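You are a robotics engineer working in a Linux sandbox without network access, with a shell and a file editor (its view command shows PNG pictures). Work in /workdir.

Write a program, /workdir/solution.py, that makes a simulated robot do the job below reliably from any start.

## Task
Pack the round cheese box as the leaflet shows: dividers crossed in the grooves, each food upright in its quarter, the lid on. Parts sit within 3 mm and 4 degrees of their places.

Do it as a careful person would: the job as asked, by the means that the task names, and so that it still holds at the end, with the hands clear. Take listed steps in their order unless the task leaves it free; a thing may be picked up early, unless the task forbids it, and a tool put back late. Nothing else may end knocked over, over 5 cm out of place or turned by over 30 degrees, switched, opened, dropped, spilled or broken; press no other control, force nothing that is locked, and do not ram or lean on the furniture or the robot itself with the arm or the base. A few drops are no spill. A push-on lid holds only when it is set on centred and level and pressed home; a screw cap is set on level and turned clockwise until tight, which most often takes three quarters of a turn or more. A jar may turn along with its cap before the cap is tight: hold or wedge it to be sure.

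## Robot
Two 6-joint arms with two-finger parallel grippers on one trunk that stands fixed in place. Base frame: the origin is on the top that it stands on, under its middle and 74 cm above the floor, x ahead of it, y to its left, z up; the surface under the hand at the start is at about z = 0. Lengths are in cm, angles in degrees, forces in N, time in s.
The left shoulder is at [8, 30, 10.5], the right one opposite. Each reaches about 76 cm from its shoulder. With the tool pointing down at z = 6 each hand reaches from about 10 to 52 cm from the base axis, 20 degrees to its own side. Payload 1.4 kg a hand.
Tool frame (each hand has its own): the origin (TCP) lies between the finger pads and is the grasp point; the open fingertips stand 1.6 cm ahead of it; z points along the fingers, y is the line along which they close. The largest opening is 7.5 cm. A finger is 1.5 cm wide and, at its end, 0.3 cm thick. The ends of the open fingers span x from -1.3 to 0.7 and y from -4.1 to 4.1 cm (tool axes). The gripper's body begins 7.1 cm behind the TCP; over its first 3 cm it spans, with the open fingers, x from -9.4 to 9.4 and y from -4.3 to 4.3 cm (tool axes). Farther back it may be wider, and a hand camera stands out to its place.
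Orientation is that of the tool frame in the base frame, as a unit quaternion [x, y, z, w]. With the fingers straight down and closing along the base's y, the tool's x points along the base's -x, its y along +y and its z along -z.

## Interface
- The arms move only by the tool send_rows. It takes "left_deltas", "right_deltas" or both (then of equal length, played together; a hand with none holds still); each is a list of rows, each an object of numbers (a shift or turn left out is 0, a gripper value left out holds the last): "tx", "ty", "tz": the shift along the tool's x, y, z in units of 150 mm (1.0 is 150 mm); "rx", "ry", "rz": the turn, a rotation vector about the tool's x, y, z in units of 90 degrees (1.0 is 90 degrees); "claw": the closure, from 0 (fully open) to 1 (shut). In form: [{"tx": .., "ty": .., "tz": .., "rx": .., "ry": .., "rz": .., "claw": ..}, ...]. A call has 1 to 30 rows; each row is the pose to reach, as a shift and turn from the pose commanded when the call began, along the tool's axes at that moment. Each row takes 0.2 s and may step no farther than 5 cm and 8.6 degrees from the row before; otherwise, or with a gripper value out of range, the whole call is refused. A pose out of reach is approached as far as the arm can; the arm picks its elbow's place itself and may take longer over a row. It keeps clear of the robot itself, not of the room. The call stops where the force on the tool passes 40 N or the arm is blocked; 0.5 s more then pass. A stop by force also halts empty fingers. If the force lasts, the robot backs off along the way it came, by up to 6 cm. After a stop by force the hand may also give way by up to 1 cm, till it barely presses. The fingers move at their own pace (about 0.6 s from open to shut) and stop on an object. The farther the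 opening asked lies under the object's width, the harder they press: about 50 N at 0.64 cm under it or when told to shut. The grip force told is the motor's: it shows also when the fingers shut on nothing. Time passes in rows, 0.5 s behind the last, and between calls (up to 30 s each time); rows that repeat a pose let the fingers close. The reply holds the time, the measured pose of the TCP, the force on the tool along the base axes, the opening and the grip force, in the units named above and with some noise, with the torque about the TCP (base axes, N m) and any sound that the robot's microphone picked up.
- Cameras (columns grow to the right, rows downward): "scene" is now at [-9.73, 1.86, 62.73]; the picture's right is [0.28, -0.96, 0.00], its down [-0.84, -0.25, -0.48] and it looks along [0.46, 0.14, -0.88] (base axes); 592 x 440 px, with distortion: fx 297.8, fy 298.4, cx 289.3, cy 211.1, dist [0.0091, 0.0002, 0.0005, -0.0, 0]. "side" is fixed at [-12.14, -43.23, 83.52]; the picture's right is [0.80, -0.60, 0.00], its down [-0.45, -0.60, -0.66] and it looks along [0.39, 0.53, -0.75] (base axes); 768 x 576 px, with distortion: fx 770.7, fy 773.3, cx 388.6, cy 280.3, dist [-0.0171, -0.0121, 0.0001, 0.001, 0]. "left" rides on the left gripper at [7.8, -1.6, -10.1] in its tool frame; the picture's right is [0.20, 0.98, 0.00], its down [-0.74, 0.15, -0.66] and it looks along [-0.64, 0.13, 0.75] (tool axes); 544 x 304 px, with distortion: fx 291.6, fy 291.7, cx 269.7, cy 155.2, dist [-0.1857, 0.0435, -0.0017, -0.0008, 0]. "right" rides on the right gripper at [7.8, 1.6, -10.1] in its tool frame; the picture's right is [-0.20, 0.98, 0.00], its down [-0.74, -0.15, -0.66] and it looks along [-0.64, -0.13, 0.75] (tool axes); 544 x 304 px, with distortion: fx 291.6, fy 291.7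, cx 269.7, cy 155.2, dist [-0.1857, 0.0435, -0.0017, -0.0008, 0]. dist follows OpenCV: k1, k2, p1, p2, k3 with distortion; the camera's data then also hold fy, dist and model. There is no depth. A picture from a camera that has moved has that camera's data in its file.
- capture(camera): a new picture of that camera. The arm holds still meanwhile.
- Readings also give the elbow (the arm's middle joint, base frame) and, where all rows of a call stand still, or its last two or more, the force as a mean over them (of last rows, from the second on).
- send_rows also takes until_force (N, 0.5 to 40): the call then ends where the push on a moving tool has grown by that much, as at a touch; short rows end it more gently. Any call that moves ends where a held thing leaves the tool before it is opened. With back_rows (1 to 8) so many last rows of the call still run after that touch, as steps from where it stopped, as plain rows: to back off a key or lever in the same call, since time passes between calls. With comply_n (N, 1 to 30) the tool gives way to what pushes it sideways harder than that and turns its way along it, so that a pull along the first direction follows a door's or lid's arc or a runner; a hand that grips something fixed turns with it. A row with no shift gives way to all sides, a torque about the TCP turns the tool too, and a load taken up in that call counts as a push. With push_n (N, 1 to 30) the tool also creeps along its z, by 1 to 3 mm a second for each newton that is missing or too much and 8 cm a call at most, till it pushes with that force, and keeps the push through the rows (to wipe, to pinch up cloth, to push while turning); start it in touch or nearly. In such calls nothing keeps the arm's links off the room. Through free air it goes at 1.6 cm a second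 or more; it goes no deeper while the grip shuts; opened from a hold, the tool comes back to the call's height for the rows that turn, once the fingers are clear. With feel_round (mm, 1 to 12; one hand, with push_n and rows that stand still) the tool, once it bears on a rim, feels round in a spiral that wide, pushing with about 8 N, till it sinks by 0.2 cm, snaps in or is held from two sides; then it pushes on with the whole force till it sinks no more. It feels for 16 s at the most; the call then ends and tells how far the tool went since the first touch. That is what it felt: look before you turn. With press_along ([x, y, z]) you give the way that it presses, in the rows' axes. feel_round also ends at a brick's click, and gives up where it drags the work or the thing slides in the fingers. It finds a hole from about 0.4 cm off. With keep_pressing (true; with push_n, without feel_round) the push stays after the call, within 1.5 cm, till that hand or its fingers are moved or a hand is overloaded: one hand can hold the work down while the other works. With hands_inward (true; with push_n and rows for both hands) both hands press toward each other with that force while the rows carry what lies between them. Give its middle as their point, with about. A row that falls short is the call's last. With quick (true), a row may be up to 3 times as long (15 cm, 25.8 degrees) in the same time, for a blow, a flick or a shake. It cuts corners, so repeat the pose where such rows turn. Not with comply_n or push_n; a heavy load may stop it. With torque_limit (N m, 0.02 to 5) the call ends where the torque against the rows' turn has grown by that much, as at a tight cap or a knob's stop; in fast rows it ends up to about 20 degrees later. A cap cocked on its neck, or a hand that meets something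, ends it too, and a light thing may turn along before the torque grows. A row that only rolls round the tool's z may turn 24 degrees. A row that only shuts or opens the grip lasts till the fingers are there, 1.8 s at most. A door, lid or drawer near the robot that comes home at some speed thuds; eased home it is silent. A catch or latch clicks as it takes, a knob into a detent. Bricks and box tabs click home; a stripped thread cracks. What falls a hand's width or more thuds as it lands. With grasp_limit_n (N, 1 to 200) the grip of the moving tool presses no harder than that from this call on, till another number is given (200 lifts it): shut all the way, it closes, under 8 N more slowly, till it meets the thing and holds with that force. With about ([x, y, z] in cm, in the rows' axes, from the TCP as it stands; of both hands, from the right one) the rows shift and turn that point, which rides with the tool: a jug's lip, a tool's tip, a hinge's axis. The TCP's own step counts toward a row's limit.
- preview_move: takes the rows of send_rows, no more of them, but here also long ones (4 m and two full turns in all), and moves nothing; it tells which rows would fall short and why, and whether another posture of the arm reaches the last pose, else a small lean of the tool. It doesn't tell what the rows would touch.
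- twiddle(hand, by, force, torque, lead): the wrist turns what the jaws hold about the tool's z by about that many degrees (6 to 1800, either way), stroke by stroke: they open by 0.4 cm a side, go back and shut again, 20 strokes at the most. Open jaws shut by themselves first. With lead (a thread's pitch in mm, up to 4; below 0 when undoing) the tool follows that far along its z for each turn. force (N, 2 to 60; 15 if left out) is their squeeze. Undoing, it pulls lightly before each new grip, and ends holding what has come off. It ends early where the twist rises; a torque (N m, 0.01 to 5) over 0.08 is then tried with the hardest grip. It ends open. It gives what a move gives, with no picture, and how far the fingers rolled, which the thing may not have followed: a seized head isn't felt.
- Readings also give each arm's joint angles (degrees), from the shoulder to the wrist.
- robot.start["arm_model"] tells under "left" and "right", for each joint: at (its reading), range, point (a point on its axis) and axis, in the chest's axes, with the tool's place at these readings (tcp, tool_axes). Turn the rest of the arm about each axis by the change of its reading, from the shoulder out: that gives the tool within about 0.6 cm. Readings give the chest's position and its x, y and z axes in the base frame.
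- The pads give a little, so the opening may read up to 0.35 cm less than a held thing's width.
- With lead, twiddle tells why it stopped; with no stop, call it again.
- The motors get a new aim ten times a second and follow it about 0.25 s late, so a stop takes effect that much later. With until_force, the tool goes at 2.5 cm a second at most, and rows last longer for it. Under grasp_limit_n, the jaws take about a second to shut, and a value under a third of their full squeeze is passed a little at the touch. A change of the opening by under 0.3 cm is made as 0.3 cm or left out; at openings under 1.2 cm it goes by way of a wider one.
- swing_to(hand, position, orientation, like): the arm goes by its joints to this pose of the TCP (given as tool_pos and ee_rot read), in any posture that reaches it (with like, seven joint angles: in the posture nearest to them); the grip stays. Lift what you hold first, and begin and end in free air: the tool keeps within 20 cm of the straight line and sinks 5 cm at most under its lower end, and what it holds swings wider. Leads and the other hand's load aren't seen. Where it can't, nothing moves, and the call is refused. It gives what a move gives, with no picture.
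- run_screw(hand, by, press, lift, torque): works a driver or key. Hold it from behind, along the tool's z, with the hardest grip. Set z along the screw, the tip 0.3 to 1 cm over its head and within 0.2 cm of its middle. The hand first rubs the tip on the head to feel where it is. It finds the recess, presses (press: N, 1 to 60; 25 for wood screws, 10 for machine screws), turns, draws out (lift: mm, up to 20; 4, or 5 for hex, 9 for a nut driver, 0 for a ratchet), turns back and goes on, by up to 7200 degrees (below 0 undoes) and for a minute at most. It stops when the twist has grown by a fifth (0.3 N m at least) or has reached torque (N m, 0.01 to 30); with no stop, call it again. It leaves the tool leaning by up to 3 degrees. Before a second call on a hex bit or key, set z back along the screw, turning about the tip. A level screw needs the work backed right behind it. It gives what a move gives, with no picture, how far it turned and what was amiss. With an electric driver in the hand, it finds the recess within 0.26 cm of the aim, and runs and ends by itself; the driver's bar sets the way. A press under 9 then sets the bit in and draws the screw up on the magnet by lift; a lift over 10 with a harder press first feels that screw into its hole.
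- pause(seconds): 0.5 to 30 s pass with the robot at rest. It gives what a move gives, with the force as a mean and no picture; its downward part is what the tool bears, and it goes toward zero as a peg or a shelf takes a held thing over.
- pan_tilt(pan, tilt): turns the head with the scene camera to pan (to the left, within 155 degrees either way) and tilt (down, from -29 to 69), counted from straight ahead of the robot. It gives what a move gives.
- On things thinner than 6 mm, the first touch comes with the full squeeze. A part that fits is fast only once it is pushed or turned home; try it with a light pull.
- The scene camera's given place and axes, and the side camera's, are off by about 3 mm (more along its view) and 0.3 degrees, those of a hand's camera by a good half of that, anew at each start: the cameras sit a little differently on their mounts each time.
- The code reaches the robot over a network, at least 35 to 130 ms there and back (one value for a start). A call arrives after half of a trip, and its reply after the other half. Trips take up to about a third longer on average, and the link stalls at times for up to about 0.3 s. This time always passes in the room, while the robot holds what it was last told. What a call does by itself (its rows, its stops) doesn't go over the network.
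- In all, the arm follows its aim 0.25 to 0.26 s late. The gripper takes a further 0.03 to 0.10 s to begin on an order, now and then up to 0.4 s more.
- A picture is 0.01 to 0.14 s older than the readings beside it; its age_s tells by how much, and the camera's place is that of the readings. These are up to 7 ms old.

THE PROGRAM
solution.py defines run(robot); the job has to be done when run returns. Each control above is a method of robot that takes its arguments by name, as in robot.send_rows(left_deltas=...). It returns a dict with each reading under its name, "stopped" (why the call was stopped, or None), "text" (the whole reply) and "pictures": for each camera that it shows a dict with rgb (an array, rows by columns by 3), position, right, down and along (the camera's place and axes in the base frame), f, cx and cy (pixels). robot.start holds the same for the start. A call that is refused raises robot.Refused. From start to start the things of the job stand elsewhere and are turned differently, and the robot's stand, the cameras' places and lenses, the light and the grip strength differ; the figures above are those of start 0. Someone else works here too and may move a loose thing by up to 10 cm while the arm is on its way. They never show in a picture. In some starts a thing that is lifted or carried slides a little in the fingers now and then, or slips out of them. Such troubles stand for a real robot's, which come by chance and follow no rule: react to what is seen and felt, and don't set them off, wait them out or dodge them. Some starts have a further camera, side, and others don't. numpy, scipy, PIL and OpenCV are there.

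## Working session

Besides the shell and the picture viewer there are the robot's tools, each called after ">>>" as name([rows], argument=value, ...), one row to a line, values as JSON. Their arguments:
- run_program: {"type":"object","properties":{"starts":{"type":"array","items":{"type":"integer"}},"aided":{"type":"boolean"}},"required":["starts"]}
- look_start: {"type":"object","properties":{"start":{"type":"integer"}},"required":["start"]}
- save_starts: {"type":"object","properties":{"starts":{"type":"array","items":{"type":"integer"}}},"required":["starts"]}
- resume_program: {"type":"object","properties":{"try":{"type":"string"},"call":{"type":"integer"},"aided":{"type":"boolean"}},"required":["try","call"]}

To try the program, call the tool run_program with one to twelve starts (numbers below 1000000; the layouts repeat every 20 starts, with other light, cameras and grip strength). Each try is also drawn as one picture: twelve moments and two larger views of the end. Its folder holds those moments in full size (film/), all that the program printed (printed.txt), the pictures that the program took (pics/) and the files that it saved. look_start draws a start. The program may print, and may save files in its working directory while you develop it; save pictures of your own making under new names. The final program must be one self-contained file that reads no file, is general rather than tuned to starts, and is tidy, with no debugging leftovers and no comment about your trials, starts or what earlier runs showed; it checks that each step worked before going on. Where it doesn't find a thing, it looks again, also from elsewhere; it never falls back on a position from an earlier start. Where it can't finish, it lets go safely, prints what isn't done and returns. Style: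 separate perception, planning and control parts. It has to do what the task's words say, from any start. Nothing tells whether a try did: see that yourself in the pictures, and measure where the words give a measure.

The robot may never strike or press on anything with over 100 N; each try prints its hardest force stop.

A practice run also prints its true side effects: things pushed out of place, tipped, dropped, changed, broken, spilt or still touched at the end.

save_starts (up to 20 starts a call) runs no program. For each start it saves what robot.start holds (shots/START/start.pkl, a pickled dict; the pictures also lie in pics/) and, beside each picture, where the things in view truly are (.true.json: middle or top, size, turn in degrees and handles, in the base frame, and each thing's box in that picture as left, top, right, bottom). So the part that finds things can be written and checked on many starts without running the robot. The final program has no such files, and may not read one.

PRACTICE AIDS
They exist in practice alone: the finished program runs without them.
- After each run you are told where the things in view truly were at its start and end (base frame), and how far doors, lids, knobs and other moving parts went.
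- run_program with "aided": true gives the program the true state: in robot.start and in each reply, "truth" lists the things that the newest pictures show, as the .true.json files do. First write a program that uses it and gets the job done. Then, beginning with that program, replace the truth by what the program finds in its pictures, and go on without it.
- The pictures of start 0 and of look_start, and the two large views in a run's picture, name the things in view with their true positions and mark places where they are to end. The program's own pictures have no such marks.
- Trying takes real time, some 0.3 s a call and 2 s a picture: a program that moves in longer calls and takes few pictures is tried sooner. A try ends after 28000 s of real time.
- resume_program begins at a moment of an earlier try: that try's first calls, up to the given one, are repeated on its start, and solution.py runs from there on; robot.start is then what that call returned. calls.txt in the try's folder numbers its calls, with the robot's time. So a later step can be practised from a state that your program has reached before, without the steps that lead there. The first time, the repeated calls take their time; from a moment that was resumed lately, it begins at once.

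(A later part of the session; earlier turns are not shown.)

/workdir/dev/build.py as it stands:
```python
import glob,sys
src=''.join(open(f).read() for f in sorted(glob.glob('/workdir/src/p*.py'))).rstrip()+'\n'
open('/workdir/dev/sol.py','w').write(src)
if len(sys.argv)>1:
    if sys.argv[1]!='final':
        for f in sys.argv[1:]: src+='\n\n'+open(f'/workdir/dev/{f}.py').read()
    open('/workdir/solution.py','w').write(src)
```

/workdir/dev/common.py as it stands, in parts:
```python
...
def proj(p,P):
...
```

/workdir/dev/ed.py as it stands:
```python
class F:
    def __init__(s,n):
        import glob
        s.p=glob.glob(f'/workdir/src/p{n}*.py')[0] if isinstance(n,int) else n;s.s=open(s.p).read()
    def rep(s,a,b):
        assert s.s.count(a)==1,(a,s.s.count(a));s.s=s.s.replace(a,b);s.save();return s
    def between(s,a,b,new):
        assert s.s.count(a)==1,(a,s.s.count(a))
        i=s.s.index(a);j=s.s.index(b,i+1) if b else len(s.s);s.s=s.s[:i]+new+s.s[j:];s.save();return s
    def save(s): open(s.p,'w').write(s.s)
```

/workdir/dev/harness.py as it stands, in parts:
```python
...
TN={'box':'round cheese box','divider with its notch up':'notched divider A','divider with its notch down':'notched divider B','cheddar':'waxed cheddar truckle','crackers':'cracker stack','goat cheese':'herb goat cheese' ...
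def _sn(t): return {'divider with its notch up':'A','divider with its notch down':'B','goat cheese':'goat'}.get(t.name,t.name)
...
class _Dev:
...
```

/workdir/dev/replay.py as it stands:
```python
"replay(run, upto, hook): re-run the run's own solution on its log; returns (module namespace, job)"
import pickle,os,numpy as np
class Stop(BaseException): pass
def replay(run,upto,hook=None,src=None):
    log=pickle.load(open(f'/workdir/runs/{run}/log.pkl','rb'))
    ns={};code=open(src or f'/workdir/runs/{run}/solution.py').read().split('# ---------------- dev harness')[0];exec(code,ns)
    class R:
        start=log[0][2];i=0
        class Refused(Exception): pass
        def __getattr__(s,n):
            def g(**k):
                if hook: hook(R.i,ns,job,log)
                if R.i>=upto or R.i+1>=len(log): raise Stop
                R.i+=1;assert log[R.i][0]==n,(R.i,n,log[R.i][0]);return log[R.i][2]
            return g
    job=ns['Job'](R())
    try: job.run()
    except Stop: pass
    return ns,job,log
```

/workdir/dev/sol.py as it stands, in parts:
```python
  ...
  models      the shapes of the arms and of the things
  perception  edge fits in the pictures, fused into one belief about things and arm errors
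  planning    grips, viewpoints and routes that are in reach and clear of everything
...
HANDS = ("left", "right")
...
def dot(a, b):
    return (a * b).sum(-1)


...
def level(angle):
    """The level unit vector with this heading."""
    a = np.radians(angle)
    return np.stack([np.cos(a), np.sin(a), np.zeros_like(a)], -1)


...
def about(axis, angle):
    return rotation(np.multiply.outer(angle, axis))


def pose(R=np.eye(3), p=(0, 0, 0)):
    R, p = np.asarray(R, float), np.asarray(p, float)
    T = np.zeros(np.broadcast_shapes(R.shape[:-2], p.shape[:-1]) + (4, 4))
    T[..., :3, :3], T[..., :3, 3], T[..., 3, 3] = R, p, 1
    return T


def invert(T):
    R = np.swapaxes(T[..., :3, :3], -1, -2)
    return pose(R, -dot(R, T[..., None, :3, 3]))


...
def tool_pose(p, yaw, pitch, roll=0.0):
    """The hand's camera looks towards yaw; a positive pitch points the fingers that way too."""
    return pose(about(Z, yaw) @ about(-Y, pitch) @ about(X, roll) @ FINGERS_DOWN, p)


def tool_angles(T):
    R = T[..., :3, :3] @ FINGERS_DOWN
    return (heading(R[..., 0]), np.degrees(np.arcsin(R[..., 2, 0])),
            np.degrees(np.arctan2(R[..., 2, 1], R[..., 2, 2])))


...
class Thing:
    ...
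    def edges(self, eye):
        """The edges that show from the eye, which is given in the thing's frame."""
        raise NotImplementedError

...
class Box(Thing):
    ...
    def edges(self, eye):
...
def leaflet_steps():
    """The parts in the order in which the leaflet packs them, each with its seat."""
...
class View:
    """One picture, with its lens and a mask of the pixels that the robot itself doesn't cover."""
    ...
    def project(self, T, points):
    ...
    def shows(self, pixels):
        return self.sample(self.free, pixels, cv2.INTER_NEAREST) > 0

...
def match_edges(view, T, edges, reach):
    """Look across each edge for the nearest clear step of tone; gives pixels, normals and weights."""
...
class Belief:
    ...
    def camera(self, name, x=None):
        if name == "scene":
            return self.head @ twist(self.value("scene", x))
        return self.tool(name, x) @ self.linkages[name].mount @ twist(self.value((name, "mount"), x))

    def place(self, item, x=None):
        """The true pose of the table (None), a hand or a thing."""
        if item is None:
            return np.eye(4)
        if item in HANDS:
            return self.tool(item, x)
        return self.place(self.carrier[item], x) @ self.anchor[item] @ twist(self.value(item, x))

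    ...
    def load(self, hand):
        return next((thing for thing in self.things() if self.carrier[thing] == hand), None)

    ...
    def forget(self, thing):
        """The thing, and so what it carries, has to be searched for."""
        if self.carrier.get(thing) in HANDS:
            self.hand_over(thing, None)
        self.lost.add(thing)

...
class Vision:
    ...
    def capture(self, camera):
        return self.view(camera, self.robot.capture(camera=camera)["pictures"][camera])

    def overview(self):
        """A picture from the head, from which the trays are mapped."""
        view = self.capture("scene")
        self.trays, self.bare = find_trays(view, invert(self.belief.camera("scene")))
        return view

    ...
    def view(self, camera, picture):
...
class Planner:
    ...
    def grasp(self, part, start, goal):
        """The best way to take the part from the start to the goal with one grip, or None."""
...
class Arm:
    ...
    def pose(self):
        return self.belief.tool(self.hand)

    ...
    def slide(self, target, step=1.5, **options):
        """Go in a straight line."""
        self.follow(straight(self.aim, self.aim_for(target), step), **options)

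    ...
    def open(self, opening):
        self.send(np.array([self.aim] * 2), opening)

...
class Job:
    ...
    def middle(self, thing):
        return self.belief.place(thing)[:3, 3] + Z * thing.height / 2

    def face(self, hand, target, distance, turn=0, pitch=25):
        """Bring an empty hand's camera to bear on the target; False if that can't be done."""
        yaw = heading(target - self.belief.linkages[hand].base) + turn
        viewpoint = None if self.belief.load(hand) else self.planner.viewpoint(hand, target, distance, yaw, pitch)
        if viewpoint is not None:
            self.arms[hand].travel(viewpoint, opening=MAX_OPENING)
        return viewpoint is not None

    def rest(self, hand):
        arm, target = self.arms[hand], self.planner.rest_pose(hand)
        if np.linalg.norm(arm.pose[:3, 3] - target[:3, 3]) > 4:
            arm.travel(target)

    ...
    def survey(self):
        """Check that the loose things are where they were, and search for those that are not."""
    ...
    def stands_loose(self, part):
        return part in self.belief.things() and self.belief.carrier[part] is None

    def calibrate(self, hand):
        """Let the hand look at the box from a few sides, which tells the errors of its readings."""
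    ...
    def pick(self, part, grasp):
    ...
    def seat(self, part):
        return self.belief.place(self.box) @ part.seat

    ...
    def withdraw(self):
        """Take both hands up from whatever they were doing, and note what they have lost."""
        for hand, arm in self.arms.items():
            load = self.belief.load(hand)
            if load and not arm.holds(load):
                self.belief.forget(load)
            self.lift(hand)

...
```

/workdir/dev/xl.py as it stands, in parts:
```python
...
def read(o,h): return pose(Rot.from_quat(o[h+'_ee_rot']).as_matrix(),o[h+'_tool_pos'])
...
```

```bash
cd /workdir/dev; grep -n -A16 "pick cheddar" ../runs/012_start50/dev.txt | grep "PIC\|cheddar" | cut -c1-150;  grep -A40 "pick cheddar" ../runs/012_start50/dev.txt | grep "PIC\|obs cheddar" | cut -c1-150; python - <<'EOF'
import cv2,re,numpy as np
L=open('/workdir/runs/012_start50/dev.txt').read();i=L.index('pick cheddar');ids=[int(x) for x in re.findall(r'PIC (\d+)',L[i:])[:4]]
ims=[cv2.imread('/workdir/runs/012_start50/v%03d.jpg'%k)[20:280,290:600] for k in ids[1:4]]
cv2.imwrite('m0.png',cv2.resize(np.hstack(ims),None,fx=1.7,fy=1.7,interpolation=cv2.INTER_CUBIC))
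EOF
```

```text
199:  > pick cheddar left [0.00 0.00 3.81]y0.0 p30.0 r0.0
206-   PIC 29 left #85
207-     obs cheddar ok n36 q0.94 c0.82 off [0.03 0.08 -0.02] [-0.0 -0.0 -0.0] est [25.84 -18.42 2.33] tilt0.1 err [0.05 -0.07 -0.03] tilt0
210-   PIC 30 left #87
211-     obs cheddar ok n54 q0.94 c0.80 off [0.06 0.10 0.01] [-0.2 -0.1 0.0] est [25.85 -18.41 2.33] tilt0.1 err [0.06 -0.06 -0.03] tilt0
   PIC 29 left #85
     obs cheddar ok n36 q0.94 c0.82 off [0.03 0.08 -0.02] [-0.0 -0.0 -0.0] est [25.84 -18.42 2.33] tilt0.1 err [0.05 -0.07 -0.03] tilt0
   PIC 30 left #87
     obs cheddar ok n54 q0.94 c0.80 off [0.06 0.10 0.01] [-0.2 -0.1 0.0] est [25.85 -18.41 2.33] tilt0.1 err [0.06 -0.06 -0.03] tilt0
   PIC 31 left #94
     obs cheddar ok n39 q0.95 c0.67 off [0.33 0.02 -0.10] [-0.1 -4.0 0.0] est [25.57 -18.31 8.72] tilt0.2 err [0.20 -0.02 -0.04] tilt1
   PIC 32 left #96
     obs cheddar ok n40 q0.88 c0.56 off [0.25 0.02 -0.11] [-0.1 -3.0 0.0] est [3.27 2.93 8.48] tilt0.6 err [0.06 0.04 -0.03] tilt1
```

View /workdir/dev/m0.png

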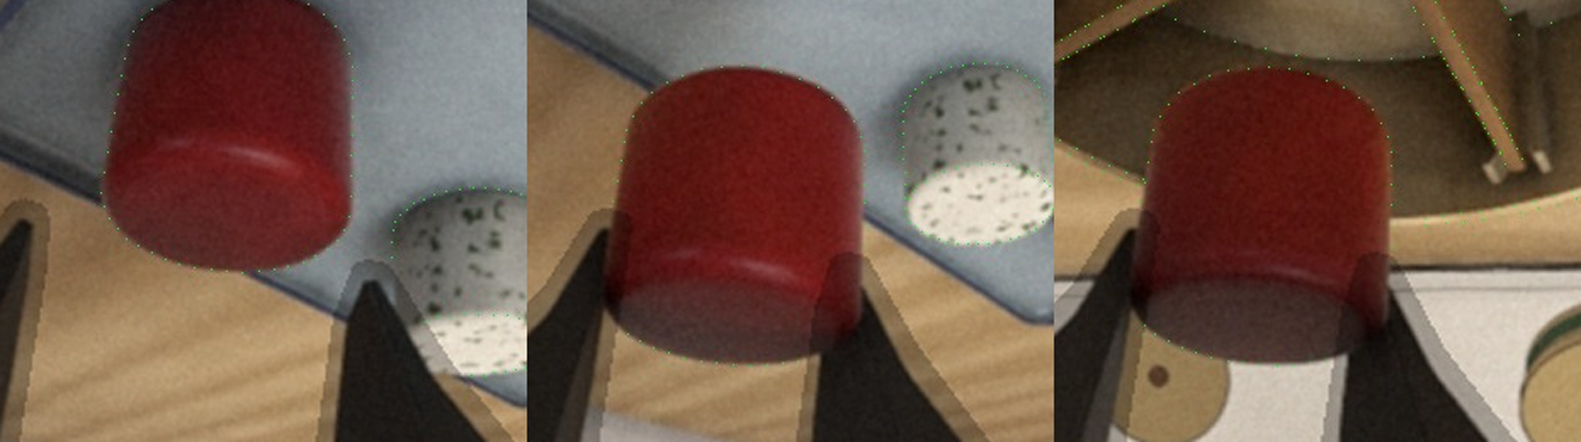

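```bash
cd /workdir/dev; cat > r3.py <<'EOF'
from replay import *
import sys
out=[]
for s in sys.argv[2:]:
    st={'prev':None}
    def hook(i,ns,job,log):
        B=job.belief
        if i+1<len(log) and log[i+1][0]=='capture':
            c,p=next(iter(log[i+1][2]['pictures'].items()))
            if c!='scene' and B.load(c) in job.foods and st['prev'] is not B.load(c):
                f=B.load(c);st['prev']=f;v=job.vision.view(c,p);out.append((s,f.name,'hand',c,p,v.free,ns['invert'](B.camera(c))@B.place(f)))
        if log[i][0]=='capture':
            c,p=next(iter(log[i][2]['pictures'].items()))
            if c!='scene' and not B.load(c):
                for f in job.foods:
                    if job.stands_loose(f):
                        T=ns['invert'](B.camera(c))@B.place(f)
                        if np.linalg.norm(T[:3,3])<21 and T[2,3]>12 and abs(T[0,3])<4:
                            v=job.vision.view(c,p);out.append((s,f.name,'tray',c,p,v.free,T))
    replay('012_start'+s,175,hook)
pickle.dump(out,open(sys.argv[1],'wb'));print(len(out))
EOF
export OMP_NUM_THREADS=1 OPENBLAS_NUM_THREADS=1; (python r3.py fa.pkl 40 44 47 48 49 &  python r3.py fb.pkl 50 51 53 54 42; wait)
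cat > r4.py <<'EOF'
from sol import *
import pickle
from scipy.optimize import least_squares
np.set_printoptions(precision=3,suppress=True,linewidth=200)
D=pickle.load(open('fa.pkl','rb'))+pickle.load(open('fb.pkl','rb'))
for f in leaflet_steps()[2:6]:
    rows=[]
    for s,n,kind,c,p,free,T in D:
        if n!=f.name: continue
        v=View(c,p);v.free=free;eye=invert(T)[:3,3];E=f.edges(eye);E=E[v.shows(v.project(T,E[:,:3]))]
        tg,nm,w=match_edges(v,T,E,3);res=dot(tg-v.project(T,E[:,:3]),nm)*np.linalg.norm(eye-2*Z)/291
        side=np.abs(E[:,5])>.9;z=E[:,2]
        groups={'sideLo':side&(z<1.8),'sideHi':side&(z>=1.8)}
        for zz in np.unique(np.round(z[~side]*1.5)): 
            for far in (0,1): groups['z%.1f%s'%(zz/1.5,'nf'[far])]=~side&(np.round(z*1.5)==zz)&((E[:,:3]@(eye*(1,1,0))<0.45*f.radius*np.hypot(*eye[:2]))==far)
        rows.append((kind,np.degrees(np.arctan2(eye[2]-2,np.hypot(*eye[:2]))),{k:np.mean(np.clip(res[g&(w>.5)],-.2,.2)) for k,g in groups.items() if (g&(w>.5)).sum()>2}))
    for kind in ('tray','hand'):
        R=[r for r in rows if r[0]==kind];keys=sorted({k for r in R for k in r[2]})
        print(f.name,kind,len(R),'el%.0f'%np.mean([r[1] for r in R]),' '.join('%s %.3f(%.3f)'%(k,np.median([r[2][k] for r in R if k in r[2]]),np.std([r[2][k] for r in R if k in r[2]])) for k in keys if sum(k in r[2] for r in R)>3))
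EOF
python r4.py
```

```text
59
60
cheddar tray 20 el46 sideHi 0.024(0.012) sideLo -0.016(0.008) z0.0f -0.020(0.014) z0.0n -0.004(0.009) z3.3f 0.014(0.013) z4.0f 0.013(0.012)
cheddar hand 10 el36 sideHi -0.046(0.020) sideLo -0.055(0.013) z0.0f -0.065(0.014) z0.0n -0.044(0.028) z4.0f 0.039(0.043)
crackers tray 20 el53 sideHi 0.027(0.020) sideLo 0.025(0.011) z0.0f -0.003(0.023) z0.0n -0.024(0.013) z1.3n -0.035(0.015) z2.7n 0.014(0.011) z4.0f 0.029(0.011) z4.0n 0.003(0.015)
crackers hand 10 el45 sideLo 0.006(0.011) z0.0f -0.017(0.019) z0.0n -0.033(0.048) z1.3n -0.005(0.044) z2.7n 0.037(0.029) z4.0f 0.066(0.052) z4.0n 0.036(0.035)
goat cheese tray 19 el37 sideHi 0.014(0.030) sideLo 0.000(0.018) z0.0f -0.021(0.021) z0.0n -0.005(0.026) z3.3f 0.008(0.020) z3.3n -0.038(0.037)
goat cheese hand 10 el26 sideLo -0.008(0.017) z0.0f 0.005(0.026) z0.0n 0.007(0.047) z3.3f 0.034(0.045) z3.3n -0.003(0.031)
jar tray 20 el44 sideHi 0.012(0.015) sideLo 0.039(0.025) z0.0f -0.050(0.026) z0.0n -0.014(0.018) z0.7n -0.023(0.014) z2.0n -0.021(0.014) z3.3n -0.002(0.014) z4.0f 0.025(0.012)
jar hand 10 el33 sideLo 0.036(0.017) z0.0f -0.001(0.025) z0.0n -0.035(0.037) z0.7n -0.010(0.039) z2.0n -0.003(0.042) z3.3n 0.010(0.039) z4.0f 0.052(0.038)
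```

```bash
cd /workdir/dev; cat > x6.py <<'EOF'
def _drop_all(self):
    B=self.belief;rnd=np.random.default_rng(int(abs(B.reading['left'][0,3])*1000))
    for arm in self.arms.values():
        yaw = tool_angles(arm.pose)[0]
        arm.slide(tool_pose(arm.pose[:3, 3] - 14 * level(yaw) + 2 * Z, yaw, 10), 3)
    self.survey()
    for h in reversed(HANDS): self.calibrate(h)
    for part in [self.parts[k] for k in (1,0,5,4,3,2)]:
        try:
            g=self.planner.grasp(part,B.place(part),self.seat(part));self.pick(part,g);arm=self.arms[g.hand]
            d=rnd.choice([0,0,12]) if part in self.dividers else rnd.choice([0,25,35])
            if d: arm.slide(arm.pose@pose(about(Y if part in self.foods else Z,-d)))
            c0=self.middle(part)
            B.forget(part)
            try: arm.open(part.width+.5)
            except Setback: pass
            self.rest(g.hand);self.vision.overview()
            ts=[x for x in _Dev.log[-1][2]['truth']['things' if isinstance(_Dev.log[-1][2]['truth'],dict) else slice(None)] if x['name']==TN[part.name].replace(' A','').replace(' B','')]
            x=min(ts,key=lambda x:np.linalg.norm(np.array(x['centre'])[:2]-c0[:2]) if x['tilt'] not in (0,180) or len(ts)==1 else 99)
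            print(_sn(part),d,x['centre'],x['yaw'],x['tilt'])
            for turn in (30,-30):
                if self.face(g.hand,np.array(x['centre']),22 if part in self.dividers else 17,turn,15): self.vision.capture(g.hand)
        except Setback as e: print(_sn(part),str(e)[:40]);self.withdraw()
Job.run=_drop_all
EOF
python - <<'EOF'
from ed import F
F(2).rep('''        bias = 0.01 + 0.15 * distance / view.focal[0]
''','''        bias = 0.01 + 0.15 * distance / view.focal[0] + 0.03 * (self.belief.carrier[thing] in HANDS)
''').rep('''from small faults in the model and the lens."""''','''from small faults in the model and the lens, and from a grip's squash."""''').rep('SLIPPED = np.array([0.4, 0, 0.4, 0, 5, 0])','SLIPPED = np.array([0.3, 0, 0.6, 0, 5, 0])')
F(1).rep('(1.3, 1.7, 2.1, 2.5)','(1.3, 1.7)')
EOF
python build.py harness x6; python -c "
import pickle;l=pickle.load(open('../runs/011_start25/log.pkl','rb'));t=l[223][2]['truth'];print(type(t),[x for x in (t['things'] if isinstance(t,dict) else t) if 'jar' in x['name']])"
```

```text
<class 'list'> [{'name': 'fig chutney jar', 'centre': [26.3, -7.8, 2.5], 'size': [4.2, 4.2, 4.3], 'yaw': -106.0, 'tilt': 90, 'foot_top_z': [-0.5, 5.4]}]
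```

```bash
cd /workdir/dev; sed -i "s/_Dev.log\[-1\]\[2\]\['truth'\]\['things' if.*else slice(None)\]/_Dev.log[-1][2]['truth']/" x6.py; grep -n "ts=" x6.py; python build.py harness x6
```

```text
18:            ts=[x for x in _Dev.log[-1][2]['truth'] if x['name']==TN[part.name].replace(' A','').replace(' B','')]
```

>>> run_program(starts=[40,43,47,53], aided=true)

```text
start 40: the program ran to its end; ended at 334 s after 139 calls; force stops 0; side effects: none; picture: runs/013_start40/film.png
truly, at the start (base frame, cm): round cheese box middle [28.3, 14.6, 2.8], turned -62.0 degrees; notched divider middle [35.5, -11.7, 2.6], turned -90.0 degrees; notched divider middle [40.0, -11.7, 2.6], turned -90.0 degrees; waxed cheddar truckle middle [19.3, -16.6, 2.3], turned -90.0 degrees; cracker stack middle [19.3, -6.6, 2.5], turned -90.0 degrees; herb goat cheese middle [28.0, -16.6, 2.2], turned -90.0 degrees; fig chutney jar middle [28.0, -6.6, 2.6], turned -90.0 degrees; round box lid middle [29.3, 42.5, 2.4], turned -91.0 degrees; lid tray middle [29.3, 42.5, 0.6], turned -91.0 degrees; picnic cheese box leaflet middle [56.8, 14.6, 13.3], turned -93.0 degrees; picnic tray middle [28.8, -11.6, 1.0], turned -90.0 degrees
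truly, at the end (base frame, cm): round cheese box middle [28.3, 14.6, 2.8], turned -62.0 degrees; notched divider middle [38.1, -11.0, 2.2], turned -81.0 degrees; notched divider middle [44.0, -11.5, 0.9], turned -90.0 degrees; waxed cheddar truckle middle [19.9, -18.6, 2.3], turned -85.0 degrees; cracker stack middle [20.5, -4.8, 2.5], turned -91.0 degrees; herb goat cheese middle [29.9, -15.4, 2.2], turned -95.0 degrees; fig chutney jar middle [24.6, -8.9, 2.6], turned -90.0 degrees; round box lid middle [29.3, 42.5, 2.4], turned -91.0 degrees; picnic tray middle [28.8, -11.6, 1.0], turned -90.0 degrees
B 0 [44.0, -11.5, 0.9] -90.0 71
A 12 [38.1, -11.0, 2.2] -81.0 90
jar 25 [29.2, -5.5, 2.6] -90.0 0
goat 25 [29.9, -15.4, 2.2] -95.0 0
crackers 25 [20.5, -4.8, 2.5] -91.0 0
cheddar 35 [19.9, -18.6, 2.3] -85.0 0
 t334 cpu30 pics44 calls139

start 43: the program ran to its end; ended at 294 s after 129 calls; force stops 0; side effects: none; picture: runs/013_start43/film.png
truly, at the start (base frame, cm): round cheese box middle [30.7, 10.2, 2.8], turned -94.0 degrees; notched divider middle [39.7, -17.1, 2.6], turned -91.0 degrees; notched divider middle [44.2, -17.2, 2.6], turned -91.0 degrees; waxed cheddar truckle middle [23.4, -21.8, 2.3], turned -91.0 degrees; cracker stack middle [23.6, -11.8, 2.5], turned -91.0 degrees; herb goat cheese middle [32.1, -22.0, 2.2], turned -91.0 degrees; fig chutney jar middle [32.3, -12.0, 2.6], turned -91.0 degrees; round box lid middle [33.1, 34.8, 2.4], turned -88.0 degrees; lid tray middle [33.1, 34.8, 0.6], turned -88.0 degrees; picnic tray middle [33.0, -17.0, 1.0], turned -91.0 degrees; picnic cheese box leaflet middle [59.8, 11.6, 13.3], turned -90.0 degrees
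truly, at the end (base frame, cm): round cheese box middle [30.7, 10.2, 2.8], turned -94.0 degrees; notched divider middle [39.7, -17.4, 2.6], turned -91.0 degrees; notched divider middle [47.8, -17.0, 1.0], turned -91.0 degrees; waxed cheddar truckle middle [23.9, -23.1, 2.3], turned -91.0 degrees; cracker stack middle [23.5, -11.9, 2.5], turned -91.0 degrees; herb goat cheese middle [31.9, -22.0, 2.2], turned -91.0 degrees; fig chutney jar middle [31.8, -12.2, 2.6], turned -91.0 degrees; round box lid middle [33.1, 34.8, 2.4], turned -88.0 degrees; picnic tray middle [33.0, -17.0, 1.0], turned -91.0 degrees
B 0 [47.8, -17.0, 1.0] -91.0 69
A 0 [47.8, -17.0, 1.0] -91.0 69
jar 0 [31.8, -12.2, 2.6] -91.0 0
goat 0 [31.9, -22.0, 2.2] -91.0 0
crackers 0 [23.5, -11.9, 2.5] -91.0 0
cheddar 35 [23.9, -23.1, 2.3] -91.0 0
 t294 cpu29 pics44 calls129

start 47: the program ran to its end; ended at 325 s after 144 calls; force stops 0; side effects: none; picture: runs/013_start47/film.png
truly, at the start (base frame, cm): round cheese box middle [27.7, 30.7, 2.8], turned -101.0 degrees; notched divider middle [34.2, 6.4, 2.6], turned -92.0 degrees; notched divider middle [38.7, 6.3, 2.6], turned -92.0 degrees; waxed cheddar truckle middle [17.9, 1.9, 2.3], turned -92.0 degrees; cracker stack middle [18.1, 11.9, 2.5], turned -92.0 degrees; herb goat cheese middle [26.5, 1.6, 2.2], turned -92.0 degrees; fig chutney jar middle [26.8, 11.6, 2.6], turned -92.0 degrees; round box lid middle [29.0, 54.7, 2.4], turned -86.0 degrees; picnic cheese box leaflet middle [54.7, 27.9, 13.3], turned -91.0 degrees; picnic tray middle [27.5, 6.6, 1.0], turned -92.0 degrees; lid tray middle [29.0, 54.7, 0.6], turned -86.0 degrees
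truly, at the end (base frame, cm): round cheese box middle [27.7, 30.7, 2.8], turned -101.0 degrees; notched divider middle [34.8, 6.4, 4.6], turned -92.0 degrees; notched divider middle [36.0, 6.4, 2.2], turned -84.0 degrees; waxed cheddar truckle middle [18.8, 0.0, 2.3], turned -93.0 degrees; cracker stack middle [20.4, 9.7, 2.5], turned -96.0 degrees; herb goat cheese middle [28.2, 0.0, 2.2], turned -83.0 degrees; fig chutney jar middle [26.8, 11.7, 2.6], turned -92.0 degrees; round box lid middle [29.0, 54.7, 2.4], turned -86.0 degrees; picnic tray middle [27.5, 6.6, 1.0], turned -92.0 degrees; picnic cheese box leaflet middle [54.7, 27.9, 13.3], turned -91.0 degrees
B 12 [36.8, 6.6, 3.1] -83.0 142
A 0 [36.0, 6.4, 2.2] -84.0 90
jar 0 [26.8, 11.7, 2.6] -92.0 0
goat 25 [28.2, 0.0, 2.2] -83.0 0
crackers 35 [20.4, 9.7, 2.5] -96.0 0
cheddar 35 [18.8, 0.0, 2.3] -93.0 0
 t325 cpu28 pics44 calls144

start 53: the program ran to its end; ended at 335 s after 135 calls; force stops 0; side effects: none; picture: runs/013_start53/film.png
truly, at the start (base frame, cm): round cheese box middle [22.2, 20.4, 2.8], turned -84.0 degrees; notched divider middle [29.2, -7.4, 2.6], turned -105.0 degrees; notched divider middle [33.6, -8.5, 2.6], turned -105.0 degrees; waxed cheddar truckle middle [12.3, -8.1, 2.3], turned -105.0 degrees; cracker stack middle [14.8, 1.6, 2.5], turned -105.0 degrees; herb goat cheese middle [20.7, -10.3, 2.2], turned -105.0 degrees; fig chutney jar middle [23.2, -0.6, 2.6], turned -105.0 degrees; round box lid middle [24.1, 46.4, 2.4], turned -87.0 degrees; picnic cheese box leaflet middle [50.5, 20.1, 13.3], turned -92.0 degrees; lid tray middle [24.1, 46.4, 0.6], turned -87.0 degrees; picnic tray middle [22.7, -5.7, 1.0], turned -105.0 degrees
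truly, at the end (base frame, cm): round cheese box middle [22.2, 20.4, 2.8], turned -84.0 degrees; notched divider middle [29.3, -7.1, 2.6], turned -105.0 degrees; notched divider middle [37.7, -9.5, 0.9], turned -105.0 degrees; waxed cheddar truckle middle [11.4, -9.6, 2.3], turned -104.0 degrees; cracker stack middle [15.4, -0.4, 2.5], turned -105.0 degrees; herb goat cheese middle [21.7, -9.0, 2.2], turned -102.0 degrees; fig chutney jar middle [24.1, 0.8, 2.6], turned -113.0 degrees; round box lid middle [24.1, 46.4, 2.4], turned -87.0 degrees; picnic tray middle [22.7, -5.7, 1.0], turned -105.0 degrees
B 0 [37.7, -9.5, 0.9] -105.0 73
A 0 [37.7, -9.5, 0.9] -105.0 73
jar 25 [24.1, 0.8, 2.6] -113.0 0
goat 25 [21.7, -9.0, 2.2] -102.0 0
crackers 25 [15.4, -0.4, 2.5] -105.0 0
cheddar 35 [11.4, -9.6, 2.3] -104.0 0
 t335 cpu29 pics44 calls135
```

```bash
cd /workdir/dev; python - <<'EOF'
import pickle,cv2,numpy as np
rows=[]
for s in (40,43,47):
    l=pickle.load(open(f'../runs/013_start{s}/log.pkl','rb'))
    caps=[(i,c,p) for i,(n,k,o) in enumerate(l) if n=='capture' for c,p in o['pictures'].items()]
    sc=[j for j,(i,c,p) in enumerate(caps) if c=='scene']
    j=sc[2];print(s,[caps[k][0] for k in sc])
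    p=caps[j][2];import common
    u=common.proj(p,np.array([36,-12 if s<47 else 6,0.]));x,y=np.round(u).astype(int)
    a=cv2.resize(p['rgb'][max(y-70,0):max(y-70,0)+140,x-80:x+80],(347,304),interpolation=cv2.INTER_CUBIC)
    rows.append(np.hstack([a,caps[j+1][2]['rgb'][::-1,::-1],caps[j+2][2]['rgb'][::-1,::-1]]))
cv2.imwrite('m0.png',np.vstack(rows)[...,::-1])
EOF
```

```text
40 [6, 35, 55, 77, 94, 111, 133]
43 [6, 36, 53, 69, 85, 101, 123]
47 [6, 37, 62, 80, 101, 120, 139]
```

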